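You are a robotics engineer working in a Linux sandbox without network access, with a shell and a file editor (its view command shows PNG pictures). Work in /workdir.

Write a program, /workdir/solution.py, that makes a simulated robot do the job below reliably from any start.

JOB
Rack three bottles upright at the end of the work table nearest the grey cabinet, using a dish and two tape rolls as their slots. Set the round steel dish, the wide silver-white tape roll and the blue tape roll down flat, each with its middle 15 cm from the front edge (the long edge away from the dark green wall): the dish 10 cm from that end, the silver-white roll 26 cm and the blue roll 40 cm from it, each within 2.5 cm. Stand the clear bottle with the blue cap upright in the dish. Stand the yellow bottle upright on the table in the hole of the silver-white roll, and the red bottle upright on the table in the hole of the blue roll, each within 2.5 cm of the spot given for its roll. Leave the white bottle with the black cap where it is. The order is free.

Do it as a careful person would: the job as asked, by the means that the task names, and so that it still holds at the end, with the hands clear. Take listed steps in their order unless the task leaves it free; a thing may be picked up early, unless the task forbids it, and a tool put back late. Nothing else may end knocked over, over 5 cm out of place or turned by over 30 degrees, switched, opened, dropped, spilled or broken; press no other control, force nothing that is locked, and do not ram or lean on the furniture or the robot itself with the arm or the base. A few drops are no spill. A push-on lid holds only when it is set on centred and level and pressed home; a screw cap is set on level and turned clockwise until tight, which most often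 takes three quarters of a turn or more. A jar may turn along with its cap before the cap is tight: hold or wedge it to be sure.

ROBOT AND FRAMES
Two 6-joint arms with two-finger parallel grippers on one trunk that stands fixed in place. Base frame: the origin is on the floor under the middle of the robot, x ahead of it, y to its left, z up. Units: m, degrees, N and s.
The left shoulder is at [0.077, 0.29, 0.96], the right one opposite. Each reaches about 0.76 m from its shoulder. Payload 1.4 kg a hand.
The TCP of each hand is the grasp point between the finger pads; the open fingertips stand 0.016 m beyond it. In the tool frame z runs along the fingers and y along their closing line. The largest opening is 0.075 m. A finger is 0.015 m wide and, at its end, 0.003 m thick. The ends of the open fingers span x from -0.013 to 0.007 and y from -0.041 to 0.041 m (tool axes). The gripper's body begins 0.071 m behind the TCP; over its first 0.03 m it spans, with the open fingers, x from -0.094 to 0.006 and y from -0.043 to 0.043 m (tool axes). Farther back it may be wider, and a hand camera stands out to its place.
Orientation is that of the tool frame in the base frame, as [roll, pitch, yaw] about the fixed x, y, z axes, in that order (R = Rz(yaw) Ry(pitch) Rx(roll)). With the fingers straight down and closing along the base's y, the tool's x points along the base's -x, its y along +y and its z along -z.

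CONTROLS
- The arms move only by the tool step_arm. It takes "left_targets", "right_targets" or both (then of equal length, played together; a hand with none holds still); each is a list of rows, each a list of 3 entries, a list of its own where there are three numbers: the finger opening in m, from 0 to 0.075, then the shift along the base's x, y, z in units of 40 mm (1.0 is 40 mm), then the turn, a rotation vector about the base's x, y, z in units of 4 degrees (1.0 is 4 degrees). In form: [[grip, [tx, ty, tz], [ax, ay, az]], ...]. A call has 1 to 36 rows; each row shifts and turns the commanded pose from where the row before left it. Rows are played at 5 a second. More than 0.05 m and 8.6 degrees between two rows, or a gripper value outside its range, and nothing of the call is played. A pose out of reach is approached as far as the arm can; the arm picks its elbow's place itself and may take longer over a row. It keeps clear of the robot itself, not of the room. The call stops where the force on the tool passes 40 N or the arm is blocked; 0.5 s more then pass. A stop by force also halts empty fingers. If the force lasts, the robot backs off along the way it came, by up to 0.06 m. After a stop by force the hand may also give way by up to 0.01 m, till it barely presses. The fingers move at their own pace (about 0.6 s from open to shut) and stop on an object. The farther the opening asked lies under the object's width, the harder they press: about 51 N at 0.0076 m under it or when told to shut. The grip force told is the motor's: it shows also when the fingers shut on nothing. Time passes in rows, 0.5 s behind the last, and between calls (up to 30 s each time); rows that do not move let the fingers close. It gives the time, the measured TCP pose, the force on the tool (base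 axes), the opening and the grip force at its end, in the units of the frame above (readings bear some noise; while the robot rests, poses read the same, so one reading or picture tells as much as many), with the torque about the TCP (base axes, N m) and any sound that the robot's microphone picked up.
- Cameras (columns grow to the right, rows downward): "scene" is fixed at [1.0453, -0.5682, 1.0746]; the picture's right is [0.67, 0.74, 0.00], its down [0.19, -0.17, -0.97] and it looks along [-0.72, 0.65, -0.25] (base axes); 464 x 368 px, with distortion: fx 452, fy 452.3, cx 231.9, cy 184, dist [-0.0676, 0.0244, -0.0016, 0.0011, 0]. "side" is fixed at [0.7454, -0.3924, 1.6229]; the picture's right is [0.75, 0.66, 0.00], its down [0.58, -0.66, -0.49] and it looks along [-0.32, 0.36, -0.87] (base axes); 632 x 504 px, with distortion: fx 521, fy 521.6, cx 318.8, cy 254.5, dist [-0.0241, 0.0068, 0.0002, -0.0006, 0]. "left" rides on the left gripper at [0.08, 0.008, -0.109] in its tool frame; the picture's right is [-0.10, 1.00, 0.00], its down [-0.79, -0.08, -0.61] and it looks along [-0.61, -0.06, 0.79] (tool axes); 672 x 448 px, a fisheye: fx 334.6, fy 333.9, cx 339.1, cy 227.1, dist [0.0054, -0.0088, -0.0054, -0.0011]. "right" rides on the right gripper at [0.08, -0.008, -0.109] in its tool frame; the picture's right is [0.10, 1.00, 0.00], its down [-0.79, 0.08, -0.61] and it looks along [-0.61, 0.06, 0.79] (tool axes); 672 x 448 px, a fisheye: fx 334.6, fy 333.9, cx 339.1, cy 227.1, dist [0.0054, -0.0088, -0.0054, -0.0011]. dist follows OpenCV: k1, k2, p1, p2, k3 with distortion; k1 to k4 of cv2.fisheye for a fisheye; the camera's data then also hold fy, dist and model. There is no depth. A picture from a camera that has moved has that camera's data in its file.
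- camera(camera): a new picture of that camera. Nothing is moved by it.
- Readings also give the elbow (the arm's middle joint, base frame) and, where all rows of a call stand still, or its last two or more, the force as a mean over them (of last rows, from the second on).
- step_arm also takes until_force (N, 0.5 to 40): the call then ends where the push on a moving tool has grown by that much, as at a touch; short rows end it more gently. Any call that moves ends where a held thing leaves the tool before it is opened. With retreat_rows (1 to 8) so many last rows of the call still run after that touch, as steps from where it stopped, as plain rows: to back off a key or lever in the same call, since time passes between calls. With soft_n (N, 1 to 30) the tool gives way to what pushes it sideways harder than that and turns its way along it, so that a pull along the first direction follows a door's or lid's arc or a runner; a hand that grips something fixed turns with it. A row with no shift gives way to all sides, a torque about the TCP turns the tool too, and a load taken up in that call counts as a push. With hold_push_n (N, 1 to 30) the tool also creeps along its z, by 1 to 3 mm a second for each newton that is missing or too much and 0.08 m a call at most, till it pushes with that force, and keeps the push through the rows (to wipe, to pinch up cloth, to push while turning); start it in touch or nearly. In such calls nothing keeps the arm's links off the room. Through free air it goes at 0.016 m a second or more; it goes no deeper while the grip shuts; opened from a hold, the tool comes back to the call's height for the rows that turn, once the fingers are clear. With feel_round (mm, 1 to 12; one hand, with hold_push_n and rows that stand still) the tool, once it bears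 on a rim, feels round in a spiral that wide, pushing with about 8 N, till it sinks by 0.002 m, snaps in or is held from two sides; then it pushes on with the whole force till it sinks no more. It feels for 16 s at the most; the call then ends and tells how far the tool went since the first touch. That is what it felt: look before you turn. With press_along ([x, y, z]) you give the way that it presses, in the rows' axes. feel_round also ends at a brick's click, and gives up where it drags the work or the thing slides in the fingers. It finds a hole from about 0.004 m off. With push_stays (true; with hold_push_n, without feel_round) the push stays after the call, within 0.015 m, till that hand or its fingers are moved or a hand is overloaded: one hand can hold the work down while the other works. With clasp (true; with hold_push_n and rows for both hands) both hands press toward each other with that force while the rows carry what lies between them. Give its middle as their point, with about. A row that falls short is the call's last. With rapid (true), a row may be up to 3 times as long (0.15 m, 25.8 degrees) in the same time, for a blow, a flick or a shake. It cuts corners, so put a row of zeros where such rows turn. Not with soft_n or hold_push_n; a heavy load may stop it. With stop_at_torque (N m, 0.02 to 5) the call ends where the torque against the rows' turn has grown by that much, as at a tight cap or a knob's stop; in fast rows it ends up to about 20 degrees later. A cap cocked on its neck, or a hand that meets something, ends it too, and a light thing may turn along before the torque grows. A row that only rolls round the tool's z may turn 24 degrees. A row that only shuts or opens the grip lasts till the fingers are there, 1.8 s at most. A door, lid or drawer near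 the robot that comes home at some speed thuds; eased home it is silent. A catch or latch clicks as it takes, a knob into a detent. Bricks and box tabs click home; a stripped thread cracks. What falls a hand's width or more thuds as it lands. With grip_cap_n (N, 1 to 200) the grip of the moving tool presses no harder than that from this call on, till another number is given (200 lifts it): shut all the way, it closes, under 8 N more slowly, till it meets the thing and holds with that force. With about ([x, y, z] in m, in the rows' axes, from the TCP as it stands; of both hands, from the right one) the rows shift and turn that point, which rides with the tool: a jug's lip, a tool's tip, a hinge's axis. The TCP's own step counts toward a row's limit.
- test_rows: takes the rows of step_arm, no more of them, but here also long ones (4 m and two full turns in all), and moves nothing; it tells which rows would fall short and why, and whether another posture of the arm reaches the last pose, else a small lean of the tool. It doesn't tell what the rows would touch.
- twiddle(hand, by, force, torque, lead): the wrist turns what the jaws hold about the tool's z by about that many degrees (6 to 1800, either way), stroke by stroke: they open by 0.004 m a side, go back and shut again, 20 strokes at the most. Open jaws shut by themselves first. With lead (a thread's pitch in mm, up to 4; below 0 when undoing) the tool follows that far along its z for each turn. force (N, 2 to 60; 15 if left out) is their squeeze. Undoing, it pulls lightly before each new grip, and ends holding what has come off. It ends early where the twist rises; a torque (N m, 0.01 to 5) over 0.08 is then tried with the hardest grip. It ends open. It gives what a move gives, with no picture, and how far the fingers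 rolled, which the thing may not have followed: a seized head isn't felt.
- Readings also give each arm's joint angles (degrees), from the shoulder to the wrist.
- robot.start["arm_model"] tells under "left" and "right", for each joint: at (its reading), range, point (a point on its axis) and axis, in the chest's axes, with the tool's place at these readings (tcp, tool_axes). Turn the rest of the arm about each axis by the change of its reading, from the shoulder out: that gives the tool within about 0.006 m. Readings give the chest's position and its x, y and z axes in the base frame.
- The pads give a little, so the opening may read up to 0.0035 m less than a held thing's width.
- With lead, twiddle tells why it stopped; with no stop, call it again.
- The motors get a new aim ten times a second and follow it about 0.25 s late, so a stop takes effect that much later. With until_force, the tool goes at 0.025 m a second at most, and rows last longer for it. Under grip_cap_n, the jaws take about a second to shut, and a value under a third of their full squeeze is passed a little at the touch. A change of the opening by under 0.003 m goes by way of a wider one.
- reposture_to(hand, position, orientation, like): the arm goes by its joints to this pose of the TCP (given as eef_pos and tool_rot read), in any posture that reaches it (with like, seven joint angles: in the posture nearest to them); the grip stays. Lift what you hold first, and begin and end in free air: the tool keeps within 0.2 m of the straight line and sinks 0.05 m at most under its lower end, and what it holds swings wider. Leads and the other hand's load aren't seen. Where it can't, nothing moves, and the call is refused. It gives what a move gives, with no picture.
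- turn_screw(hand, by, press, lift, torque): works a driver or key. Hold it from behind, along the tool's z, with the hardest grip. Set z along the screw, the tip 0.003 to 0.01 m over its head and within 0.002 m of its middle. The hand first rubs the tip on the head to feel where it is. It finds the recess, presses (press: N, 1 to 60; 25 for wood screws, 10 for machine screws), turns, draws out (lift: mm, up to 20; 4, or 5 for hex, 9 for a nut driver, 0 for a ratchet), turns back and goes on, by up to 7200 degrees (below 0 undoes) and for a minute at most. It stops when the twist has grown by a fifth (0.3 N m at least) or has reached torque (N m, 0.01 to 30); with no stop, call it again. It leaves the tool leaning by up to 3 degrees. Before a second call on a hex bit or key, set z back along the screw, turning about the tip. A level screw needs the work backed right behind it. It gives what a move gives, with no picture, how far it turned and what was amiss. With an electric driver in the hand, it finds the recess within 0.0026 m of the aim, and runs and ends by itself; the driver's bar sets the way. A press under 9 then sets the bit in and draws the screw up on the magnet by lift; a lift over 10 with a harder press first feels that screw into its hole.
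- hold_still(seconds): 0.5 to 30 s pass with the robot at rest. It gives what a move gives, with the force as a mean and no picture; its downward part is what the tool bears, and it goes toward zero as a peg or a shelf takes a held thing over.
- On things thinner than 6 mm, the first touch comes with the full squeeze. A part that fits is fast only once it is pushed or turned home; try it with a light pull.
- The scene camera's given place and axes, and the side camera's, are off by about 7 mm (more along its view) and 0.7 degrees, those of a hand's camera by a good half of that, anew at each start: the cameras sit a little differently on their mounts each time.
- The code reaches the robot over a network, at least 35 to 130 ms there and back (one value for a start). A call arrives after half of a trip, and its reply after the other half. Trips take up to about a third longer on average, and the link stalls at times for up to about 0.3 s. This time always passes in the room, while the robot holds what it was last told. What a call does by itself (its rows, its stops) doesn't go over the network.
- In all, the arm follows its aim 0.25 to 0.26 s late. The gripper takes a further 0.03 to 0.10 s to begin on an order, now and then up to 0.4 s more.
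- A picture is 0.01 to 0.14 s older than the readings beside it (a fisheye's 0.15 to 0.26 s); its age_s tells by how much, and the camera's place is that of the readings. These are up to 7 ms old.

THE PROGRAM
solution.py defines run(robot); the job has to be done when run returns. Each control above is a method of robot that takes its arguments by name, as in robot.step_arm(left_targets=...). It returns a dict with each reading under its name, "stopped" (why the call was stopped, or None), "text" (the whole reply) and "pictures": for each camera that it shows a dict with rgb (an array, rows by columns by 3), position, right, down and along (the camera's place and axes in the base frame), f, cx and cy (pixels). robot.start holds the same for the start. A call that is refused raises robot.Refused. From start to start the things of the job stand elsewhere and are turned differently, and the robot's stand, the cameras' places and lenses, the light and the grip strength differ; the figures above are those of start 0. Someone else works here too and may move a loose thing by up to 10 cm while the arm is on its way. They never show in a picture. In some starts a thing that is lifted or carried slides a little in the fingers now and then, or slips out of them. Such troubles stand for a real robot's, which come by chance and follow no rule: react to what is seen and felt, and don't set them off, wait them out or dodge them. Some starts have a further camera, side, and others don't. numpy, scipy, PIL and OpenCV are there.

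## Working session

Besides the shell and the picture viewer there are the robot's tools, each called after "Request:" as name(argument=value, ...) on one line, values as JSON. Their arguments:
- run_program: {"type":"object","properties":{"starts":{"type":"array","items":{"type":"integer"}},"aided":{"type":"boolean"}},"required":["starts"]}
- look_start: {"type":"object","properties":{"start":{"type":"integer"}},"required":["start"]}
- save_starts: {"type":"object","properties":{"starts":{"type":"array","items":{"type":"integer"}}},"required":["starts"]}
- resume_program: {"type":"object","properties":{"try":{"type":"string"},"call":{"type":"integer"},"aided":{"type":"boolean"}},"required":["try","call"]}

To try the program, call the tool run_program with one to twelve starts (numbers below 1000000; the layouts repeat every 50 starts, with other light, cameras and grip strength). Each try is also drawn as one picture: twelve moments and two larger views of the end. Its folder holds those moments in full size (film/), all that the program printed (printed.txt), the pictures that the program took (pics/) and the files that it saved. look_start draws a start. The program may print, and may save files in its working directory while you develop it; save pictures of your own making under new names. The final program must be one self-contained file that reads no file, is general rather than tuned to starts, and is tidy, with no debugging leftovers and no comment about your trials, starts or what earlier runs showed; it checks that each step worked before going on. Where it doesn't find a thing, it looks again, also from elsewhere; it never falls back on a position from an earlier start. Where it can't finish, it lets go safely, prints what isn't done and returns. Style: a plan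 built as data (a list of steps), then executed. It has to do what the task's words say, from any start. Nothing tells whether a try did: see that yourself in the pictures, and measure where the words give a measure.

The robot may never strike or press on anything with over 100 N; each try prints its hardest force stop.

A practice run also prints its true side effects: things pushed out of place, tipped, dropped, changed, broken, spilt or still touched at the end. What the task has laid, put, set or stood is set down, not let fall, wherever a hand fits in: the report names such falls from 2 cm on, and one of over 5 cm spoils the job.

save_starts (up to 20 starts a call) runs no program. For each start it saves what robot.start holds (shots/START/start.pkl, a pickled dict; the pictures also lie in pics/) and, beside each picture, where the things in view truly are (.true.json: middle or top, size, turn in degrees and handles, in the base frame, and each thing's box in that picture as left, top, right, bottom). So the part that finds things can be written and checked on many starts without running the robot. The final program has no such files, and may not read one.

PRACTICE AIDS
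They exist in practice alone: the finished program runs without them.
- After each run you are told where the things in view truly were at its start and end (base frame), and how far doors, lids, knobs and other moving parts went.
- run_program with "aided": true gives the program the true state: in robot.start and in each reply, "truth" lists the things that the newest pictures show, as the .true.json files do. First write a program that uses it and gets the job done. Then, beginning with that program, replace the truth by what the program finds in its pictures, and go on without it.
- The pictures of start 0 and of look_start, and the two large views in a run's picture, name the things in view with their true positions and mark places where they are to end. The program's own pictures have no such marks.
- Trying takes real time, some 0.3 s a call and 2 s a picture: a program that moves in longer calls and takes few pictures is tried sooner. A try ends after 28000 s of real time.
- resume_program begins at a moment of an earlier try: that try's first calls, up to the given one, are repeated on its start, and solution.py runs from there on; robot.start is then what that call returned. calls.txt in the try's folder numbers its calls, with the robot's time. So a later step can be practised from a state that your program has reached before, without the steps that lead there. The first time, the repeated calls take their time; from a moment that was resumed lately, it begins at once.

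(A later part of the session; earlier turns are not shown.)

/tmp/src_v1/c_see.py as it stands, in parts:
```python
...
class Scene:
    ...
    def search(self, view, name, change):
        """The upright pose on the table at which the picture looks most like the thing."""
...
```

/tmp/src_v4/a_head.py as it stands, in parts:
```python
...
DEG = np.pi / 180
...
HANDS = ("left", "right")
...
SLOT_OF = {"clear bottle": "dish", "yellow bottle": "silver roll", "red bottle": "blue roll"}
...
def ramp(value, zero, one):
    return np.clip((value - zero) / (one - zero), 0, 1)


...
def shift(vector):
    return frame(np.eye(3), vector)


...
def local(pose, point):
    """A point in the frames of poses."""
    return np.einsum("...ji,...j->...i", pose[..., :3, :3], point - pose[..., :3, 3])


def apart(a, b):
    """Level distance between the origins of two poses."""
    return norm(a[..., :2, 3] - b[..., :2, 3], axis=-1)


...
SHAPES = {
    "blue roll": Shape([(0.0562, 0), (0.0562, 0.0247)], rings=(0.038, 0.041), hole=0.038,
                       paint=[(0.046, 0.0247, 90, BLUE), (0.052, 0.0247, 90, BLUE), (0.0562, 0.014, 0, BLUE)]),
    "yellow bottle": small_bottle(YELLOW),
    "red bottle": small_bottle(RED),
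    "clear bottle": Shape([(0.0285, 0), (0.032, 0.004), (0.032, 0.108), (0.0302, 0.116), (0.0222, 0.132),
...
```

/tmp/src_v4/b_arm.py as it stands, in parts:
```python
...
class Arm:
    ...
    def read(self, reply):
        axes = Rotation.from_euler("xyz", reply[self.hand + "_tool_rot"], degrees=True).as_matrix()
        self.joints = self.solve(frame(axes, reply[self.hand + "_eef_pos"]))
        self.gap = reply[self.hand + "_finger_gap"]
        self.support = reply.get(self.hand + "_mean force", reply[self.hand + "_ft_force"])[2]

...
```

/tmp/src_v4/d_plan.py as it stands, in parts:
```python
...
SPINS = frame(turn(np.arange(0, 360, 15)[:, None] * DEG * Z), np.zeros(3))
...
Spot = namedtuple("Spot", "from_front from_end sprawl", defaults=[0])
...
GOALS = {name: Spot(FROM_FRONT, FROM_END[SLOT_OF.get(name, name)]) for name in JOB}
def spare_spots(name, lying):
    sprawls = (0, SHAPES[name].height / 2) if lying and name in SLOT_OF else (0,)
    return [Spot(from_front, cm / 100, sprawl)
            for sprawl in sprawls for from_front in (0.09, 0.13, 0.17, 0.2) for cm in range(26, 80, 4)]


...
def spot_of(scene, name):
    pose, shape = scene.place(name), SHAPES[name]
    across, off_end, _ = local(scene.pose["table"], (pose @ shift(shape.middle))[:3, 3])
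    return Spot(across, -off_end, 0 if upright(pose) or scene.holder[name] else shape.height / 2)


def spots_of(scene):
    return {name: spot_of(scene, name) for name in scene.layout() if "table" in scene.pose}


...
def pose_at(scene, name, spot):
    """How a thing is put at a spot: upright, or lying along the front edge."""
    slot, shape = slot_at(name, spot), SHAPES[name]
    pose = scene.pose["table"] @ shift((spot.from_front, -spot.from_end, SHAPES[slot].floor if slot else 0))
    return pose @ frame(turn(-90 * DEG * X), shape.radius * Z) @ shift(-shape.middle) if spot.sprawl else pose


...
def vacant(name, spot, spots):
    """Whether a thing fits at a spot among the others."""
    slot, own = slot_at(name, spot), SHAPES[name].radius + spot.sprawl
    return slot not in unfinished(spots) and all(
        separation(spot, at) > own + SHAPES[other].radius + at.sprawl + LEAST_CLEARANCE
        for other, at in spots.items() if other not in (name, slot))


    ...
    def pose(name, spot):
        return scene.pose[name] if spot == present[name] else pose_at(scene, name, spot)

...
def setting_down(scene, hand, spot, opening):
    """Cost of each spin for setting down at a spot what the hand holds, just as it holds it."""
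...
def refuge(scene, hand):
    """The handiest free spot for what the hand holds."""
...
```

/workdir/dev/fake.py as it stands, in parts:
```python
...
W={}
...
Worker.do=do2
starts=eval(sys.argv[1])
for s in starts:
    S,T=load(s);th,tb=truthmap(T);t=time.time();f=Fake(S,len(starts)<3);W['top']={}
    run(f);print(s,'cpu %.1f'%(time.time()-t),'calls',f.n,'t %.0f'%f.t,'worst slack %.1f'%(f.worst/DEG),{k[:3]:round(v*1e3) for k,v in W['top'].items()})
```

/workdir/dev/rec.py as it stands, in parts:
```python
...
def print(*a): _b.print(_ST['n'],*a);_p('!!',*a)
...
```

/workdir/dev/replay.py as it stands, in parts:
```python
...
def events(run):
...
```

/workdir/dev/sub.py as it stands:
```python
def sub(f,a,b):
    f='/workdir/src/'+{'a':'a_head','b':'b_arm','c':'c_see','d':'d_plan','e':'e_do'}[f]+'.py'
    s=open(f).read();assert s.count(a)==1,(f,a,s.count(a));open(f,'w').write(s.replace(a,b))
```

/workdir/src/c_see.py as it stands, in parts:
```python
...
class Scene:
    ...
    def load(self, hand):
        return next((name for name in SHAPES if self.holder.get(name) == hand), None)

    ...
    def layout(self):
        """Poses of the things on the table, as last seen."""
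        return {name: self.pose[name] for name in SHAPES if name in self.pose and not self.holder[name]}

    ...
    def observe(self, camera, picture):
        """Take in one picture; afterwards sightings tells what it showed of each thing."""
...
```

View /workdir/runs/019_start220/film.png

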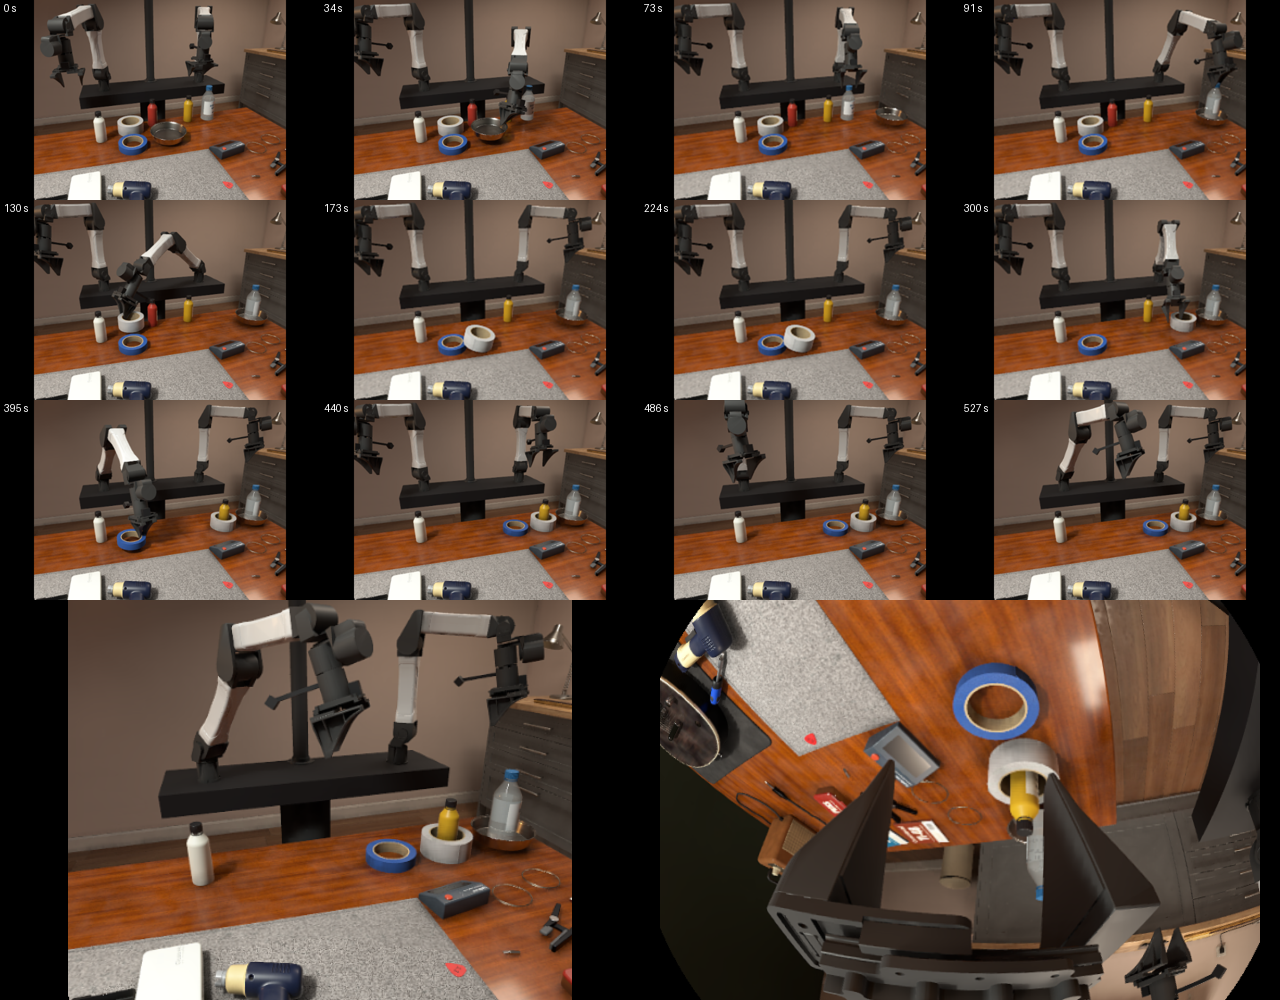

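```bash
cd /workdir; python3 - <<'E'
import glob,re
for d in sorted(glob.glob('runs/01[789]_*')):
    out=[];step=None;held=False
    for l in open(d+'/trace.txt'):
        if l.startswith('STEP'): w=l.split();step=w[1][:3]+('L' if 'left' in l else 'R')
        m=re.search(r'g=([\d.]+)/([\d.]+)',l)
        if m: held=float(m[2])==0 and float(m[1])>1
        m=re.search(r'top (\d+)',l)
        if m and held: out.append('%s %s'%(step,m[1]))
    print(d[5:],' | '.join(out))
E
```

```text
017_start106 disL 40 | cleL 60 | silL 100 | yelL 80 | bluR 60 | redL 40
017_start117 disL 40 | cleL 60 | silR 50 | silL 12 | yelL 80 | bluR 60 | redR 40
017_start125 disL 25 | cleL 60 | silR 26 | silR 40 | yelL 80 | bluR 12 | redR 40
017_start17 disL 40 | cleL 60 | silR 60 | silL 3 | yelL 80 | bluR 80 | redR 40
017_start28 disL 60 | cleL 60 | silL 150 | yelL 60 | bluR 25 | redL 60
017_start31 disL 40 | cleL 60 | silR 40 | yelL 80 | bluR 12 | redL 40
017_start50 disL 100 | cleL 60 | silL 125 | silL 40 | yelL 60 | bluR 60 | redL 60
017_start64 disL 60 | cleL 60 | silL 100 | yelL 60 | bluR 60 | redL 40
017_start77 silR 125 | silL 80 | yelL 80 | disL 80 | bluR 60 | cleL 80 | redL 60
017_start78 disL 40 | cleL 60 | silR 40 | silL 17 | yelL 60 | bluR 40 | redL 60
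018_start201 disL 40 | cleL 60 | silR 100 | yelL 80 | bluR 13 | redL 40
018_start202 disL 12 | cleL 200 | cleL 60 | silL 100 | yelL 60 | bluR 40 | redL 40
018_start203 disL 40 | cleL 60 | silR 60 | yelL 80 | bluR 12 | redR 40
018_start204 disL 40 | cleL 60 | silR 100 | yelL 60 | bluR 60 | redL 40
018_start205 disL 80 | cleL 60 | silR 80 | yelL 80 | bluR 40 | redR 40
018_start207 disL 60 | cleL 25 | bluR 100 | redL 40 | cleL 125 | disL 19 | cleR 12 | cleL 100 | silR 100 | silL 150 | yelL 60
018_start208 disL 40 | cleL 60 | silL 100 | yelL 60 | bluR 40 | redL 40
018_start209 disL 60 | cleL 60 | silR 100 | yelL 60 | bluR 60 | redL 60
018_start210 disL 40 | cleL 60 | silR 100 | yelL 60 | bluR 40 | redL 40
018_start211 disR 14 | disL 40 | cleL 60 | silL 80 | yelL 60 | bluR 40 | redL 40
018_start212 disL 40 | cleL 60 | silR 100 | yelL 60 | bluR 40 | redL 60
018_start213 disL 25 | cleL 60 | silR 40 | yelL 80 | bluR 25 | redR 40
019_start214 disL 25 | cleL 60 | silL 100 | yelL 60 | bluR 60 | redL 40
019_start215 disL 80 | cleL 80 | silL 3 | yelL 60 | bluR 25 | redL 60
019_start216 disL 25 | cleL 60 | silR 40 | silL 14 | yelL 25 | yelL 80 | bluR 15 | redL 60
019_start218 disL 80 | cleL 60 | silL 12 | yelL 80 | bluR 100 | redL 60
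019_start219 disL 80 | cleL 60 | silL 6 | yelL 80 | bluR 40 | redR 40
019_start220 disL 40 | cleL 60 | silL 33 | yelL 60 | bluR 60
019_start221 disL 80 | disL 125 | cleL 30 | cleL 60 | silL 100 | yelL 80 | bluR 60 | redL 40
019_start222 disL 14 | cleL 60 | silR 60 | silL 5 | yelL 80 | bluR 60 | redL 60
019_start223 disL 60 | cleL 60 | silL 18 | yelL 60 | bluR 40 | redR 40
019_start224 disL 12 | cleL 60 | silR 12 | yelL 80 | bluR 60 | redL 60
```

```bash
cd /workdir; export OMP_NUM_THREADS=1 OPENBLAS_NUM_THREADS=1; python3 - <<'E'
s=open('dev/fake.py').read()
if 'route0' not in s:
    s=s.replace("starts=eval(sys.argv[1])","""route0=route
def route(scene,hand,goal,lowest):
    T=route0(scene,hand,goal,lowest);l=scene.load(hand)
    if l:
        P=T@scene.pose[l]
        gap=min([apart(P,p).min()-SHAPES[l].radius-SHAPES[o].radius for o,p in scene.layout().items() if 'bottle' in o])
        near=np.min([apart(P,p)-SHAPES[l].radius-SHAPES[o].radius for o,p in scene.layout().items() if 'bottle' in o],0)
        W['c'].append('%s%s h%d g%d n%d t%d'%(l[:3],hand[0].upper(),(P[:,2,3].max()-0.76)*1e3,gap*1e3,(near[5:-5]<0.04).sum(),np.degrees(np.arccos(min(1,P[:,2,2].min())))))
    return T
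starts=eval(sys.argv[1])""").replace("W['top']={}","W['top']={};W['c']=[]").replace("{k[:3]:round(v*1e3) for k,v in W['top'].items()}","' | '.join(W['c'])").replace("'cpu %.1f'%(time.time()-t),'calls',f.n,'t %.0f'%f.t,'worst slack %.1f'%(f.worst/DEG)","'sl %.1f'%(f.worst/DEG)")
    open('dev/fake.py','w').write(s)
E
(python3 dev/fake.py "[0,1,2,4,7,9]" > /tmp/f1.txt 2>&1 &) ; python3 dev/fake.py "[14,17,20,21,27,28]" 2>&1 | grep -v racked; sleep 8; grep -v racked /tmp/f1.txt
```

```text
14 sl 1.7 disL h70 g47 n0 t1 | cleL h74 g59 n0 t1 | silL h92 g41 n0 t9 | yelL h95 g43 n0 t1 | bluR h90 g48 n0 t1 | redL h67 g101 n0 t0
17 sl 1.2 disL h70 g54 n0 t1 | cleL h76 g46 n0 t1 | silR h70 g29 n3 t1 | silL h35 g73 n0 t1 | yelL h96 g59 n0 t1 | bluR h68 g65 n0 t0 | redL h58 g96 n0 t0
20 sl 0.2 disL h56 g46 n0 t1 | cleL h74 g47 n0 t1 | silL h130 g20 n6 t1 | yelL h91 g112 n0 t1 | bluR h70 g66 n0 t1 | redL h67 g97 n0 t0
21 sl 0.4 disL h117 g24 n9 t8 | cleL h76 g71 n0 t1 | silL h110 g37 n7 t1 | yelL h95 g43 n0 t1 | bluR h70 g66 n0 t1 | redL h66 g101 n0 t0
27 sl 1.0 silR h130 g26 n6 t8 | silL h90 g25 n18 t1 | yelL h87 g58 n0 t8 | disL h90 g45 n0 t1 | bluR h70 g29 n7 t1 | cleL h93 g33 n9 t1 | redL h63 g98 n0 t1
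28 sl 0.7 disL h55 g31 n1 t1 | cleL h75 g105 n0 t1 | silR h110 g30 n5 t1 | yelL h97 g50 n0 t1 | bluR h70 g43 n0 t1 | redR h57 g91 n0 t1
0 sl -0.4 disL h111 g30 n7 t1 | cleL h76 g97 n0 t1 | silR h91 g33 n8 t3 | silL h35 g44 n0 t1 | yelL h88 g106 n0 t0 | bluR h68 g39 n1 t0 | redL h67 g99 n0 t0
1 sl 0.4 disL h56 g68 n0 t1 | cleL h75 g38 n1 t1 | silR h115 g32 n4 t7 | yelL h92 g115 n0 t1 | bluR h33 g62 n0 t1 | redL h59 g101 n0 t0
2 sl 2.0 disL h69 g63 n0 t1 | cleL h74 g24 n2 t1 | silL h110 g33 n4 t1 | yelL h92 g111 n0 t1 | bluR h70 g65 n0 t1 | redL h67 g99 n0 t0
4 sl 0.4 disL h55 g24 n7 t0 | cleL h74 g108 n0 t1 | silR h110 g42 n0 t1 | yelL h87 g101 n0 t0 | bluR h70 g33 n6 t1 | redR h59 g90 n0 t1
7 sl 1.1 disL h71 g29 n1 t1 | cleL h75 g47 n0 t1 | silL h131 g23 n14 t9 | yelL h92 g112 n0 t1 | bluR h110 g38 n3 t2 | redL h67 g101 n0 t0
9 sl 0.4 disL h70 g43 n0 t0 | cleL h74 g52 n0 t1 | silR h110 g25 n2 t8 | yelL h92 g86 n0 t1 | bluR h70 g45 n0 t1 | redL h67 g100 n0 t0
```

```bash
cd /workdir/dev; export OMP_NUM_THREADS=1 OPENBLAS_NUM_THREADS=1; python3 - <<'E'
from sub import sub
sub('e','''        across, _, height = np.moveaxis(local(scene.pose["table"], (tools @ scene.pose[load])[..., :3, 3]), -1, 0)
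        costs += 3 * height.mean(-1) + 5 * ramp(across, 0.07, -0.02).mean(-1)
''','''        costs += peril(scene, load, tools @ scene.pose[load]).mean(-1)
''')
sub('e','''def route(scene, hand, goal, lowest):''','''def peril(scene, name, poses):
    """Cost of holding a thing at these poses: high up, by the table's edge or over other things."""
    across, _, height = np.moveaxis(local(scene.pose["table"], poses[..., :3, 3]), -1, 0)
    beneath = sum(SHAPES[other].height * ramp(apart(poses, at) - SHAPES[name].radius - SHAPES[other].radius, 0.07, -0.03)
                  for other, at in scene.layout().items())
    return 3 * height + 5 * ramp(across, 0.07, -0.02) + 6 * beneath


def route(scene, hand, goal, lowest):''')
E
cd ..; (python3 dev/fake.py "[0,1,2,4,7,9]" > /tmp/f1.txt 2>&1 &) ; python3 dev/fake.py "[14,17,20,21,27,28]" 2>&1 | grep -v racked; sleep 8; grep -v racked /tmp/f1.txt; cat dev/core.py | head -40; grep -n 'STEP' runs/019_start220/trace.txt
```

```text
14 sl 1.7 disL h70 g47 n0 t1 | cleL h74 g59 n0 t1 | silL h92 g41 n0 t9 | yelL h95 g43 n0 t1 | bluR h90 g67 n0 t1 | redL h67 g101 n0 t0
17 sl 1.2 disL h70 g54 n0 t1 | cleL h76 g46 n0 t1 | silR h70 g29 n3 t1 | silL h35 g73 n0 t1 | yelL h96 g59 n0 t1 | bluR h68 g65 n0 t0 | redL h58 g96 n0 t0
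20 sl 0.2 disL h56 g46 n0 t1 | cleL h74 g47 n0 t1 | silL h130 g20 n6 t1 | yelL h91 g112 n0 t1 | bluR h70 g66 n0 t1 | redL h67 g97 n0 t0
21 sl 0.4 disL h117 g24 n9 t8 | cleL h76 g71 n0 t1 | silL h110 g38 n1 t1 | yelL h95 g43 n0 t1 | bluR h70 g66 n0 t1 | redL h66 g101 n0 t0
27 sl 1.0 silR h130 g26 n6 t8 | silL h90 g25 n18 t1 | yelL h87 g58 n0 t8 | disL h90 g45 n0 t1 | bluR h70 g63 n0 t1 | cleL h93 g43 n0 t1 | redL h63 g97 n0 t1
28 sl 0.7 disL h55 g31 n1 t1 | cleL h75 g105 n0 t1 | silR h110 g30 n5 t1 | yelL h97 g50 n0 t1 | bluR h70 g62 n0 t1 | redR h57 g91 n0 t1
0 sl -0.4 disL h111 g32 n1 t1 | cleL h76 g97 n0 t1 | silR h91 g37 n3 t3 | silL h35 g54 n0 t1 | yelL h88 g106 n0 t0 | bluR h68 g64 n0 t0 | redL h67 g99 n0 t0
1 sl 0.4 disL h56 g68 n0 t1 | cleL h75 g38 n1 t1 | silR h115 g32 n4 t7 | yelL h92 g115 n0 t1 | bluR h33 g62 n0 t1 | redL h59 g101 n0 t0
2 sl 2.0 disL h69 g63 n0 t1 | cleL h74 g24 n2 t1 | silL h110 g33 n4 t1 | yelL h92 g111 n0 t1 | bluR h70 g65 n0 t1 | redL h68 g99 n0 t8
4 sl 0.4 disL h55 g24 n7 t0 | cleL h74 g108 n0 t1 | silR h110 g42 n0 t1 | yelL h87 g101 n0 t0 | bluR h70 g59 n0 t1 | redR h59 g90 n0 t1
7 sl 1.1 disL h71 g29 n1 t1 | cleL h75 g47 n0 t1 | silL h131 g23 n14 t9 | yelL h92 g112 n0 t1 | bluR h110 g63 n0 t2 | redL h67 g101 n0 t0
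9 sl 0.4 disL h55 g43 n0 t0 | cleL h74 g52 n0 t1 | silR h110 g25 n2 t8 | yelL h92 g86 n0 t1 | bluR h55 g68 n0 t1 | redL h67 g100 n0 t0
import numpy as np, cv2
from scipy.spatial.transform import Rotation
UP=np.array([0,0,1.])
def rot(v): return Rotation.from_rotvec(v).as_matrix()
def rotvec(R): return Rotation.from_matrix(R).as_rotvec()
def unit(v): return v/(np.linalg.norm(v,axis=-1,keepdims=True)+1e-12)
def frame(R,p):
    R,p=np.asarray(R,float),np.asarray(p,float)
    T=np.zeros(np.broadcast_shapes(R.shape[:-2],p.shape[:-1])+(4,4));T[...,:3,:3]=R;T[...,:3,3]=p;T[...,3,3]=1
    return T
def apply(T,P): return P@np.swapaxes(T[...,:3,:3],-1,-2)+T[...,None,:3,3]
inv=np.linalg.inv
IDX=[0,1,3,4,5,6]
class Chain:
    def __init__(s,start,h):
        m=start['arm_model'][h]
        s.at=np.radians(m['at'])[IDX]; s.pt=np.array(m['point'])[IDX]+start['chest position']; s.ax=unit(np.array(m['axis'])[IDX])
        s.range=np.radians(m['range'])[IDX]
        s.T0=frame(Rotation.from_matrix(np.array(m['tool_axes']).T).as_matrix(),np.array(m['tcp'])+start['chest position'])
    def fk(s,q,full=False):
        T=np.eye(4);P=[];A=[]
        for i in range(6):
            P.append(T[:3,:3]@s.pt[i]+T[:3,3]);A.append(T[:3,:3]@s.ax[i])
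            R=rot(s.ax[i]*(q[i]-s.at[i]));T=T@frame(R,s.pt[i]-R@s.pt[i])
        return (T@s.T0,np.array(P),np.array(A)) if full else T@s.T0
def tool(r,h): return frame(Rotation.from_euler('xyz',r[h+'_tool_rot'],degrees=True).as_matrix(),r[h+'_eef_pos'])
def joints(r,h): return np.radians(r[h+'_joint angles'])[IDX]
class View:
    def __init__(s,p):
        s.p=p;s.rgb=p['rgb']
        s.pose=frame(Rotation.from_matrix(np.stack([p['right'],p['down'],p['along']],1)).as_matrix(),p['position'])
        s.lab=cv2.cvtColor(cv2.GaussianBlur(s.rgb.astype(np.float32)/255,(0,0),0.8),cv2.COLOR_RGB2Lab)
        s.gx=cv2.Sobel(s.lab,cv2.CV_32F,1,0,scale=1/8);s.gy=cv2.Sobel(s.lab,cv2.CV_32F,0,1,scale=1/8)
        xx,yy,xy=[cv2.GaussianBlur(a.sum(2),(0,0),1.2) for a in(s.gx**2,s.gy**2,s.gx*s.gy)]
        d=np.hypot(xx-yy,2*xy);coh=d/(xx+yy+1e-6);ang=0.5*np.arctan2(2*xy,xx-yy)
        e=d/(d+2.0**2)*coh**2
        s.edges=np.stack([e*np.maximum(0,np.cos(2*(ang-k*np.pi/12)))**3 for k in range(12)],-1).astype(np.float32)
        s._sp={}
    def spread(s,r):
        if r not in s._sp:
12:STEP dish left (0.15, 0.1) p9 y15 o36
42:STEP clear bottle left (0.15, 0.1) p19 y-14 o66
73:STEP silver roll left (0.15, 0.26) p40 y-59 o55
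133:STEP silver roll left (0.15, 0.26) p40 y-45 o55
165:STEP yellow bottle left (0.15, 0.26) p10 y-30 o75
192:STEP blue roll right (0.15, 0.4) p19 y14 o52
```

```bash
cd /workdir; cat dev/replay.py
```

```text
import sys,time,re;sys.path.insert(0,'/workdir/dev')
from mont import *
exec(''.join(open('/workdir/src/'+f).read() for f in('a_head.py','b_arm.py','c_see.py','d_plan.py','e_do.py')))
exec(open('/workdir/dev/dbg.py').read())
np.set_printoptions(suppress=True,linewidth=250,precision=1)
def line(s,e):
    txt=[];T=e['truth']
    for n in SHAPES:
        if n in s.missing: txt.append(n[:3]+' MISSING');continue
        g=s.sightings[n]
        if g.share<0.05: continue
        x=''
        if n in T and 'table' in T and 'table' in s.pose:
            x=' e=%d,%d,%d'%tuple(np.rint(err(s,e,n)*1e3))+('' if n in e['fresh'] else '?')
            if s.holder[n] or T[n].get('tilt'): x+=' tilt %.0f/%s'%(np.degrees(np.arccos(min(1,s.place(n)[2,2]))),T[n].get('tilt'))
        txt.append('%s%s %.1f/%.2f%s'%(n[:3],'*' if s.holder[n] else '',g.share,g.match,x))
    return ' | '.join(txt)+' | tab %.2f'%s.sightings['table'].match
def err(s,e,n):
    T=e['truth'];c=local(s.pose['table'],carry(s.place(n),np.array([[0,0,T[n]['size'][2]/2]]))[0]);tc=T['table']['centre']
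    return c-(np.array(T[n]['centre'])-[tc[0]-0.5,tc[1]+0.855,0.76])
def events(run):
    L=pickle.load(open(f'/workdir/runs/{run}/log.pkl','rb'));S=L[0]['start']
    arms={h:Arm(h,S) for h in HANDS};sc=Scene(arms,S['pictures']);last=-1
    for e in L[1:]:
        if 'arms' in e:
            if e['kind']=='lose' and e['n']==last: continue
            for h,(q,g) in e['arms'].items(): arms[h].joints,arms[h].gap=q.copy(),g
        if e['kind']=='observe':
            last=e['n'];e['pic']={**e['picture'],'rgb':cv2.imdecode(e['picture']['rgb'],1)}
            yield sc,e
        elif e['kind'] in('take','release','lose'): getattr(sc,e['kind'])(*e['args'])
if __name__=='__main__':
    run=sys.argv[1];ns=eval(sys.argv[2]);ims=[]
    for sc,e in events(run):
        if e['n']>max(ns): break
        t=time.process_time();sc.observe(e['camera'],e['pic'])
        if e['n']>=min(ns): print(e['n'],e['camera'],'%.1fs'%(time.process_time()-t),line(sc,e))
        if e['n'] in ns: ims.append(overlay(sc,e['camera'],e['pic'],str(e['n'])))
    if 0<len(ims)<10: mont(ims,min(len(ims),2 if len(ims)<5 else 3),'/tmp/m.png')
```

```bash
cd /workdir; export OMP_NUM_THREADS=1 OPENBLAS_NUM_THREADS=1; cat > dev/rt.py <<'E'
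import sys;sys.path.insert(0,'/workdir/dev')
from replay import *
for run in sys.argv[1:]:
    done=None;out=[]
    for sc,e in events(run):
        sc.observe(e['camera'],e['pic']);h=e['camera']
        if h in HANDS:
            l=sc.load(h)
            if not l: done=None
            if l and done!=l:
                done=l;sc.arms[h].grip=0
                if not vacant(l,GOALS[l],spots_of(sc)): continue
                c=setting_down(sc,h,GOALS[l],sc.arms[h].gap+0.034)
                if c.min()>3: continue
                slot=SLOT_OF.get(l)
                goal=shift((0.03+(SHAPES[slot].height-SHAPES[slot].floor if slot else 0))*Z)@pose_at(sc,l,GOALS[l])@SPINS[c.argmin()]@inv(sc.pose[l])
                T=route(sc,h,goal,0.76);P=T@sc.pose[l]
                near=np.min([apart(P,p)-SHAPES[l].radius-SHAPES[o].radius for o,p in sc.layout().items() if 'bottle' in o],0)
                out.append('%d %s%s h%d g%d/%d n%d t%d'%(e['n'],l[:3],h[0].upper(),(P[:,2,3].max()-0.76)*1e3,near.min()*1e3,near[0]*1e3,(near[5:-5]<0.04).sum(),np.degrees(np.arccos(min(1,P[:,2,2].min())))))
    print(run,' | '.join(out))
E
(python3 dev/rt.py 017_start28 018_start202 > /tmp/f1.txt 2>&1 &); python3 dev/rt.py 019_start220 ; sleep 3; cat /tmp/f1.txt; grep -n -A22 '!!.*does not sit' runs/018_start202/trace.txt | cut -c1-200;  grep -n -B8 '!!.*does not sit' runs/018_start202/trace.txt | cut -c1-200
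```

```text
019_start220 17 disL h63 g42/42 n0 t1 | 42 cleL h75 g53/53 n0 t1 | 70 silL h121 g21/25 n4 t7 | 116 silL h69 g64/89 n0 t13 | 141 yelL h79 g100/135 n0 t0
017_start28 17 disL h71 g26/26 n2 t1 | 42 cleL h75 g117/117 n0 t2 | 80 silL h167 g-6/5 n8 t7 | 106 yelL h85 g54/54 n0 t0 | 156 redL h71 g94/206 n0 t1
018_start202 26 disL h31 g36/44 n4 t1 | 51 cleL h81 g42/43 n0 t1 | 79 cleL h78 g43/51 n0 t1 | 104 silL h122 g26/29 n4 t0 | 130 yelL h84 g102/114 n0 t0 | 156 bluR h61 g60/60 n0 t2 | 183 redL h62 g96/211 n0 t7
70:!! Planning again: the clear bottle does not sit well in the fingers
71-   52 LOOK left 0.6s blu 0.7/0.81 e=0,-1,0 | yel 0.6/0.80 e=0,-1,0 | red 1.0/0.78 e=0,-1,0 | cle* 0.8/0.97 e=-1,0,1 tilt 1/1 | whi 0.8/0.71 e=0,-1,0 | sil 0.6/0.94 e=-1,-1,0 | dis 0.5/0.97 e=0,0,0 
72-   53 t=106.7 l n=24 d=[-2.4  3.9 24.4] p=[365.3 143.2 966.8] g=28.1/0.0 gf=51 F=[ 5.  -1.9 -1.1] 
73-        err [ 0.3 -0.2 -2.5] top 200
74-   54 LOOK left 0.5s blu 0.9/0.78 e=0,-1,0 | yel 0.7/0.79 e=0,-1,0 | red 1.0/0.79 e=0,-1,0 | cle* 0.8/0.97 e=-1,0,1 tilt 1/1 | whi 0.8/0.79 e=0,-1,0 | sil 0.6/0.95 e=0,-1,0 | dis 0.5/0.97 e=0,0,0 |
75-   55 t=109.3 l n= 7 d=[ -0.1  -0.4 -15.7] p=[365.1 143.1 952. ] g=28.1/0.0 gf=51 F=[ 4.6 -1.8 -1.6] 
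76-   56 LOOK left 0.5s blu 0.8/0.76 e=0,-1,0 | yel 0.7/0.77 e=0,-1,0 | red 1.0/0.78 e=0,-1,0 | cle* 0.8/0.97 e=0,0,1 tilt 0/0 | whi 0.8/0.73 e=0,-1,0 | sil 0.6/0.97 e=0,-1,0 | dis 0.5/0.98 e=0,0,0 | 
77-   57 t=112.1 l n= 7 d=[ -0.2  -0.  -19.4] p=[364.7 143.8 939.4] g=28.1/0.0 gf=51 F=[-0.9  0.8 -1. ] 
78-   58 t=113.8 l n= 6 d=[-0.1 -0.  -3. ] p=[365.1 144.1 939.2] g=28.1/0.0 gf=51 F=[ 1.5 -0.6  2.4] 
79-   59 t=115.9 l n= 3 d=[0. 0. 0.] p=[364.7 144.1 939.2] g=32.2/32.1 gf=0 F=[-0.2  0.4 -0.3] 
80-   60 t=117.2 l n= 3 d=[0. 0. 0.] p=[364.7 144.1 939.2] g=38.1/38.1 gf=0 F=[-0.1  0.2  0.3] 
81-   61 t=119.0 l n= 3 d=[0. 0. 0.] p=[364.7 144.1 939.2] g=62.2/62.1 gf=0 F=[0.2 0.1 0.1] 
82-   62 LOOK left 0.5s blu 0.3/0.76 e=0,-1,0 | yel 0.5/0.67 e=0,-1,0 | red 1.0/0.75 e=0,-1,0 | cle 0.9/0.97 e=0,0,0 | whi 0.8/0.67 e=0,0,0 | sil 0.6/0.96 e=-1,-1,0 | dis 0.5/0.95 e=0,0,0 | tab 0.92
83-   63 t=122.0 l n= 9 d=[ 1.2 -0.7 52.3] p=[371.7 141.2 986.6] g=62.2/62.1 gf=0 F=[-1.2  0.7 -2.9] 
84-   64 LOOK left 0.5s blu 0.6/0.79 e=0,-1,0 | yel 0.7/0.76 e=0,-1,0 | red 1.0/0.76 e=0,-1,0 | cle 0.7/0.97 e=0,0,0 | whi 0.8/0.80 e=0,0,0 | sil 0.7/0.96 e=0,-1,0 | dis 0.4/0.96 e=0,0,0 | tab 0.83
85-   65 t=125.7 l n=11 d=[-63.5 129.6  30.4] p=[ 310.2  268.9 1020.1] g=75.1/75.0 gf=0 F=[ 1.7 -0.9  0.2] 
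86-        err [ 0.6 -1.2  1.2] top 31
87-   66 LOOK scene 0.4s blu 1.0/0.86 e=-1,-1,0 | yel 1.0/0.68 e=0,-1,0 | red 0.9/0.61 e=0,-1,0 | cle 0.8/0.85 e=0,0,0 | whi 1.0/0.87 e=0,-1,0 | sil 0.9/0.99 e=-1,0,0 | dis 1.0/0.78 e=0,0,0 | tab 0.99
88-   67 LOOK side 0.4s blu 1.0/0.85 e=-1,-1,0 | yel 1.0/0.85 e=0,-1,0 | red 0.9/0.75 e=0,-1,0 | cle 0.8/0.82 e=0,0,0 | whi 1.0/0.78 e=-1,0,0 | sil 0.9/0.93 e=-1,0,0 | dis 1.0/0.80 e=0,1,0 | tab 0.82
89-   68 LOOK left 0.4s blu 0.9/0.83 e=-1,-1,0 | yel 0.7/0.73 e=0,0,0 | red 1.0/0.78 e=0,-1,0 | cle 1.0/0.95 e=0,0,0 | whi 0.5/0.81 e=-1,0,0 | sil 0.7/0.96 e=-1,0,0 | dis 0.9/0.93 e=0,0,0 | tab 0.90
90-STEP clear bottle left (0.15, 0.1) p19 y0 o66
91-   69 t=130.4 l n=10 d=[  -3.5 -123.1   -6.1] p=[ 302.6  147.  1017.3] g=65.9/66.0 gf=0 F=[-2.9  2.5 -2.5] 
92-        err [-2.1  0.1 -0.9] top 0
62-   44 LOOK left 0.4s blu 0.5/0.77 e=0,-1,0 | yel 0.7/0.75 e=0,-1,0 | red 1.0/0.77 e=0,-1,0 | cle 0.9/0.97 e=-1,0,0 | whi 0.8/0.81 e=0,0,0 | sil 0.6/0.95 e=0,-1,0 | dis 0.5/0.97 e=-1,0,0 | tab 0.78
63-   45 t= 91.9 l n= 9 d=[ -1.9  -2.6 -41.7] p=[373.5 140.8 927.2] g=66.2/66.0 gf=0 F=[0.5 0.5 2.1] 
64-   46 LOOK left 0.4s blu 0.3/0.80 e=0,-1,0 | yel 0.5/0.73 e=0,-1,0 | red 1.0/0.78 e=0,-1,0 | cle 1.0/0.97 e=-1,-1,0 | whi 0.7/0.65 e=0,0,0 | sil 0.6/0.97 e=0,-1,0 | dis 0.5/0.97 e=-1,0,0 | tab 0.90
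65-   47 t= 94.2 l n= 6 d=[-0.7 -0.  -4.3] p=[372.4 141.1 920.7] g=66.2/66.0 gf=0 F=[ 1.3 -0.   1.5] 
66-   48 t= 95.8 l n= 3 d=[0. 0. 0.] p=[372.8 141.  919.9] g=28.9/0.0 gf=51 F=[0.1 0.3 0.7] 
67-   49 t= 98.0 l n= 8 d=[ 2.1 -1.1 34.6] p=[366.7 142.5 941. ] g=28.1/0.0 gf=51 F=[-1.5  1.2 -0. ] 
68-   50 LOOK scene 0.4s blu 1.0/0.86 e=-1,0,0 | yel 1.0/0.72 e=0,-1,0 | red 0.9/0.61 e=0,-1,0 | whi 1.0/0.89 e=0,-1,0 | sil 0.9/0.97 e=-1,0,0 | dis 1.0/0.78 e=0,0,0 | tab 0.99
69-   51 LOOK left 0.7s blu 0.7/0.82 e=-1,-1,0 | yel 0.6/0.84 e=0,-1,0 | red 1.0/0.79 e=0,-1,0 | cle* 0.8/0.97 e=-1,0,1 tilt 1/1 | whi 0.8/0.68 e=0,-1,0 | sil 0.6/0.96 e=-1,-1,0 | dis 0.5/0.97 e=0,0,0
70:!! Planning again: the clear bottle does not sit well in the fingers
```

```bash
cd /workdir/dev; export OMP_NUM_THREADS=1 OPENBLAS_NUM_THREADS=1; cat > /tmp/t202.py <<'E'
import sys;sys.path.insert(0,'/workdir/dev')
from replay import *
for sc,e in events(sys.argv[1]):
    sc.observe(e['camera'],e['pic'])
    if e['n']==int(sys.argv[2]): break
h=e['camera'];l=sc.load(h);sc.arms[h].grip=0
spot=refuge(sc,h);print(spot,spot_of(sc,l))
c=setting_down(sc,h,spot,sc.arms[h].gap+0.034)
goal=shift(0.03*Z)@pose_at(sc,l,spot)@SPINS[c.argmin()]@inv(sc.pose[l])
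T=route(sc,h,goal,0.76);P=T@sc.pose[l];print('top',P[:,2,3].max()-0.76,'tilt',np.degrees(np.arccos(P[:,2,2].min())))
E
python3 /tmp/t202.py 018_start202 52; python3 - <<'E'
from sub import sub
sub('e','peril(scene, load, tools @ scene.pose[load])','peril(scene, load, ways @ scene.pose[load])')
sub('e','''    beneath = sum(SHAPES[other].height * ramp(apart(poses, at) - SHAPES[name].radius - SHAPES[other].radius, 0.07, -0.03)
                  for other, at in scene.layout().items())
''','''    gaps = {other: apart(poses, at) - SHAPES[other].radius for other, at in scene.layout().items()}
    beneath = sum(SHAPES[other].height * ramp(gap - SHAPES[name].radius, 0.07, -0.03) for other, gap in gaps.items())
''')
E
python3 /tmp/t202.py 018_start202 52;  python3 /tmp/t202.py 019_start221 38;  python3 /tmp/t202.py 017_start50 81; cd ..; grep -A4 '!!.*does not sit' runs/019_start221/trace.txt runs/017_start50/trace.txt | cut -c1-200
```

```text
Spot(from_front=np.float64(0.03133257363252523), from_end=np.float64(0.33631927126537176), sprawl=0) Spot(from_front=np.float64(0.03133257363252523), from_end=np.float64(0.33631927126537176), sprawl=0)
top 0.030000968462168265 tilt 1.1827449695019652
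Spot(from_front=np.float64(0.03133257363252523), from_end=np.float64(0.33631927126537176), sprawl=0) Spot(from_front=np.float64(0.03133257363252523), from_end=np.float64(0.33631927126537176), sprawl=0)
top 0.030000968462168265 tilt 1.1827449695019652
Spot(from_front=0.2, from_end=0.3, sprawl=0) Spot(from_front=np.float64(0.2489489443809504), from_end=np.float64(0.3584385911856514), sprawl=0)
top 0.10293555235469298 tilt 1.9456832843354153
Spot(from_front=0.17, from_end=0.5, sprawl=0) Spot(from_front=np.float64(0.06178649248749406), from_end=np.float64(0.6442773763812601), sprawl=0)
top 0.1368109628801154 tilt 15.958846079450774
runs/019_start221/trace.txt:!! Planning again: the dish does not sit well in the fingers
runs/019_start221/trace.txt-   38 LOOK left 0.3s dis* 0.7/0.87 e=-1,0,-2 tilt 3/2 | tab 1.00
runs/019_start221/trace.txt-   39 t= 81.5 l n=17 d=[-74.4  52.9  -3.2] p=[491.9 239.5 836.3] g=2.2/0.0 gf=54 F=[-0.1  0.1 -0.6] 
runs/019_start221/trace.txt-        err [-3.   0.5  8.1] top 80
runs/019_start221/trace.txt-   40 LOOK left 0.3s cle 0.2/0.90 e=-1,1,0 | dis* 0.7/0.90 e=-1,1,1 tilt 2/2 | tab 1.00
--
runs/019_start221/trace.txt:!! Planning again: the clear bottle does not sit well in the fingers
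runs/019_start221/trace.txt-   94 LOOK left 0.4s blu 1.0/0.80 e=0,0,1 | yel 1.0/0.85 e=0,0,0 | red 0.7/0.68 e=0,0,0 | cle* 0.9/0.94 e=0,0,0 tilt 1/1 | whi 0.8/0.83 e=0,1,0 | sil 0.7/0.98 e=0,0,0 | dis
runs/019_start221/trace.txt-   95 t=174.7 l n= 7 d=[-0.2  1.5 30.2] p=[419.1 126.3 966.2] g=28.5/0.0 gf=54 F=[-2.7  0.5 -6. ] 
runs/019_start221/trace.txt-        err [-1.9 -0.7 -5.8] top 30
runs/019_start221/trace.txt-   96 LOOK left 0.4s blu 1.0/0.80 e=0,0,1 | yel 0.9/0.83 e=0,0,0 | red 0.7/0.75 e=0,0,0 | cle* 0.9/0.92 e=0,1,-1 tilt 1/1 | whi 0.9/0.84 e=0,1,0 | sil 0.7/0.97 e=0,0,0 | di
--
runs/017_start50/trace.txt:!! Planning again: the silver roll does not sit well in the fingers
runs/017_start50/trace.txt-   81 LOOK left 0.3s blu 0.1/0.92 e=-1,1,0 | red 0.4/0.75 e=-1,1,0 | whi 0.2/0.79 e=-1,1,0 | sil* 0.6/0.92 e=-1,1,0 tilt 0/1 | tab 0.95
runs/017_start50/trace.txt-   82 t=165.3 l n=32 d=[ 98.7 169.6  14.4] p=[499.7 -66.5 831.9] g=20.5/0.0 gf=52 F=[ 6.4 -3.3 -2.4] 
runs/017_start50/trace.txt-        err [ -5.8  -1.2 -12.4] top 125
runs/017_start50/trace.txt-   83 LOOK left 0.6s yel 0.3/0.57 e=-1,0,0 | red 0.5/0.69 e=-1,1,0 | whi 0.3/0.71 e=-1,1,0 | sil* 0.8/0.95 e=-1,0,0 tilt 3/3 | tab 0.00
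```

```bash
cd /workdir/dev; export OMP_NUM_THREADS=1 OPENBLAS_NUM_THREADS=1; cat >> /tmp/t202.py <<'E'
old=open('/tmp/src_v4/e_do.py').read()
for v in (old,old.replace('(tools @ scene.pose[load])','(ways @ scene.pose[load])')):
    g=dict(route.__globals__);exec(v,g)
    T=g['route'](sc,h,goal,0.76);P=T@sc.pose[l];print('old top',P[:,2,3].max()-0.76,'tilt',np.degrees(np.arccos(P[:,2,2].min())))
below=spot_of(sc,l);print('below',setting_down(sc,h,below,sc.arms[h].gap+0.03).min(),vacant(l,below,spots_of(sc)))
E
python3 /tmp/t202.py 018_start202 52;python3 /tmp/t202.py 017_start50 81
```

```text
Spot(from_front=np.float64(0.03133257363252523), from_end=np.float64(0.33631927126537176), sprawl=0) Spot(from_front=np.float64(0.03133257363252523), from_end=np.float64(0.33631927126537176), sprawl=0)
top 0.030000968462168265 tilt 1.1827449695019652
old top 0.20344191674010925 tilt 9.350546683014397
old top 0.030000968462168265 tilt 1.1827449695019652
below 0.00014102222910378312 True
Spot(from_front=0.17, from_end=0.5, sprawl=0) Spot(from_front=np.float64(0.06178649248749406), from_end=np.float64(0.6442773763812601), sprawl=0)
top 0.1368109628801154 tilt 15.958846079450774
old top 0.1368109628801154 tilt 15.958846079450774
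old top 0.1368109628801154 tilt 15.958846079450774
below 0.47936870508526497 False
```

```bash
cd /workdir/dev; export OMP_NUM_THREADS=1 OPENBLAS_NUM_THREADS=1; python3 - <<'E'
from sub import sub
sub('d','''    choices = [GOALS[name], *spare_spots(name, True)]
    choices += [below] * bool(0.025 < below.from_front < 0.3 - SHAPES[name].radius)
''','''    nearby = [Spot(below.from_front + a, below.from_end + b) for a in (0, -0.02, 0.02) for b in (0, -0.02, 0.02)]
    choices = [spot for spot in nearby if 0.025 < spot.from_front < 0.3 - SHAPES[name].radius]
    choices += [GOALS[name], *spare_spots(name, True)]
''')
E
python3 /tmp/t202.py 018_start202 52;python3 /tmp/t202.py 017_start50 81; python3 /tmp/t202.py 019_start221 38; cd ..;  grep -n -B8 -A3 '!!.*held thing' runs/019_start224/trace.txt | cut -c1-200; grep -n -B6 -A3 '!!.*not seen' runs/019_start223/trace.txt | cut -c1-200
```

```text
Spot(from_front=np.float64(0.03133257363252523), from_end=np.float64(0.33631927126537176), sprawl=0) Spot(from_front=np.float64(0.03133257363252523), from_end=np.float64(0.33631927126537176), sprawl=0)
top 0.030000968462168265 tilt 1.1827449695019652
old top 0.20344191674010925 tilt 9.350546683014397
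old top 0.030000968462168265 tilt 1.1827449695019652
below 0.00014102222910378312 True
Spot(from_front=np.float64(0.041786492487494054), from_end=np.float64(0.6442773763812601), sprawl=0) Spot(from_front=np.float64(0.06178649248749406), from_end=np.float64(0.6442773763812601), sprawl=0)
top 0.1268815659157101 tilt 8.000027080279205
old top 0.1268815659157101 tilt 8.000027080279205
old top 0.1268815659157101 tilt 8.000027080279205
below 0.47936870508526497 False
Spot(from_front=0.2, from_end=0.3, sprawl=0) Spot(from_front=np.float64(0.2489489443809504), from_end=np.float64(0.3584385911856514), sprawl=0)
top 0.10293555235469298 tilt 1.9456832843354153
old top 0.10293555235469298 tilt 1.9456832843354153
old top 0.10293555235469298 tilt 1.9456832843354153
below 0.1875409295779793 True
34-   20 LOOK left 0.3s blu 0.8/0.95 e=-1,0,0 | whi 0.7/0.67 e=-1,2,0 | sil 0.4/0.95 e=-1,1,0 | dis 0.9/0.71 e=-1,2,0 | tab 0.00
35-   21 t= 54.0 l n= 6 d=[-1.1  0.7 -6.8] p=[567.   27.8 799.5] g=36.0/36.0 gf=0 F=[-1.8  0.4  1.1] 
36-   22 t= 55.6 l n= 3 d=[0. 0. 0.] p=[567.5  28.6 798.3] g=3.4/0.0 gf=55 F=[-2.6  0.6  0.6] 
37-   23 t= 57.9 l n= 8 d=[ 4.5 -2.5 39.4] p=[561.4  34.3 803. ] g=3.4/0.0 gf=55 F=[ 0.4 -0.7 -5.1] 
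38-   24 t= 59.9 l n= 7 d=[ 5.7 -9.6 20.3] p=[568.7  28.7 821.7] g=3.4/0.0 gf=55 F=[ 4.  -1.2 -5. ] 
39-   25 LOOK scene 0.9s blu 0.9/0.33 e=-1,0,0 | cle 0.7/0.87 e=-1,1,0 | whi 0.9/0.79 e=-1,2,0 | tab 1.00
40-   26 LOOK left 0.7s whi 0.6/0.79 e=-1,2,0 | sil 0.3/0.98 e=-1,1,0 | dis* 0.7/0.93 e=-1,0,0 tilt 4/5 | tab 0.00
41-   27 t= 64.9 l n=25 d=[-131.4  363.6    0.5] p=[526.3 159.1 856.5] g=0.0/0.0 gf=42 F=[-5.5  1.8  0.6] STOP stopped in row 11 (left hand): the held thing left the tool; the commanded pose is now th
42:!! Planning again: the left arm stopped in row 11 (left hand): the held thing left the tool; the commanded pose is now the measured one
43-   28 t= 68.9 l n=17 d=[ -0.7  -0.4 141.4] p=[525.  158.5 987.4] g=0.0/0.0 gf=42 F=[ 0.6  0.2 -2.3] 
44-   29 t= 72.6 l n=14 d=[-216.3  111.7   30.1] p=[ 311.3  267.5 1025.1] g=75.0/75.0 gf=0 F=[ 2.2 -1.5  1.7] 
45-        err [-0.4  0.1  1.1] top 41
--
57-   38 LOOK left 2.0s blu 0.8/0.93 e=-1,0,0 | dis 0.9/0.72 e=0,1,0 | tab 0.95
58-   39 t= 90.6 l n= 6 d=[-0.9  0.7 -7.1] p=[523.4 103.7 800.6] g=36.0/36.0 gf=0 F=[ 0.3 -0.2  1.9] 
59-   40 t= 92.0 l n= 3 d=[0. 0. 0.] p=[523.7 104.1 799.2] g=3.8/0.0 gf=55 F=[ 1.2 -0.2  1.2] 
60-   41 t= 94.0 l n= 7 d=[ 5.1 -2.  37.5] p=[515.1 110.7 805.5] g=3.8/0.0 gf=55 F=[-0.7 -0.2 -5.7] 
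61-   42 t= 96.0 l n= 7 d=[  8.9 -10.5  18.8] p=[525.  103.6 822.5] g=3.8/0.0 gf=55 F=[ 0.9  0.4 -5.1] 
62-   43 LOOK scene 0.8s blu 1.0/0.39 e=-1,0,0 | whi 0.9/0.79 e=-1,1,0 | sil 0.5/1.00 e=-1,1,0 | tab 1.00
63-   44 LOOK left 0.3s blu 0.8/0.94 e=-2,0,0 | dis* 0.7/0.96 e=-2,0,-2 tilt 1/2 | tab 0.96
64-   45 t=100.4 l n=21 d=[-100.5  280.2    2.7] p=[492.2 212.1 852.4] g=0.0/0.0 gf=42 F=[-5.5 -0.7 -0.8] STOP stopped in row 10 (left hand): the held thing left the tool; the commanded pose is now th
65:!! Planning again: the left arm stopped in row 10 (left hand): the held thing left the tool; the commanded pose is now the measured one
66-   46 t=104.4 l n=17 d=[ -0.5  -0.5 142.2] p=[491.8 211.1 987.3] g=0.0/0.0 gf=42 F=[-1.   0.4 -2.5] 
67-   47 t=107.6 l n=12 d=[-183.4   57.8   31.2] p=[ 312.2  267.1 1023.7] g=74.7/75.0 gf=0 F=[ 3.7 -0.4  2.4] 
68-        err [ 0.6 -0.8 -0.6] top 39
100-   78 t=155.5 l n=17 d=[ 167.2 -237.3    2.8] p=[ 480.5   36.3 1027.7] g=55.0/55.0 gf=0 F=[-6.4  4.9 -3.5] 
101-        err [-2.3  0.4  5.8] top 1
102-   79 LOOK left 0.3s blu 1.0/0.78 e=-1,1,0 | yel 0.2/0.68 e=-1,1,0 | red 0.7/0.80 e=-1,1,0 | whi 1.0/0.86 e=-1,1,0 | sil 0.7/0.99 e=-1,1,0 | tab 0.98
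103-   80 t=159.3 l n=12 d=[  48.5  -22.6 -181. ] p=[527.9   8.8 848.1] g=55.0/55.0 gf=0 F=[-8.9  5.5 -0.5] 
104-        err [ 1.  -0.3 -2.7] top 0
105-   81 LOOK left 1.7s blu 1.0/0.87 e=-1,1,0 | red 0.3/0.92 e=-1,1,0 | whi 0.8/0.75 e=0,1,0 | sil 0.6/0.99 e=0,2,0 | tab 0.00
106:!! Planning again: the silver roll is not seen where it was expected
107-   82 t=165.7 l n=20 d=[ -0.   -0.2 142.1] p=[528.5   9.5 978.2] g=55.0/55.0 gf=0 F=[-3.5  1.9 -2.6] 
108-   83 t=170.1 l n=18 d=[-221.6  257.8   44.7] p=[ 310.8  266.6 1028.5] g=75.0/75.0 gf=0 F=[ 3.5 -1.7  2. ] 
109-        err [-0.7 -1.8  6.4] top 47
```

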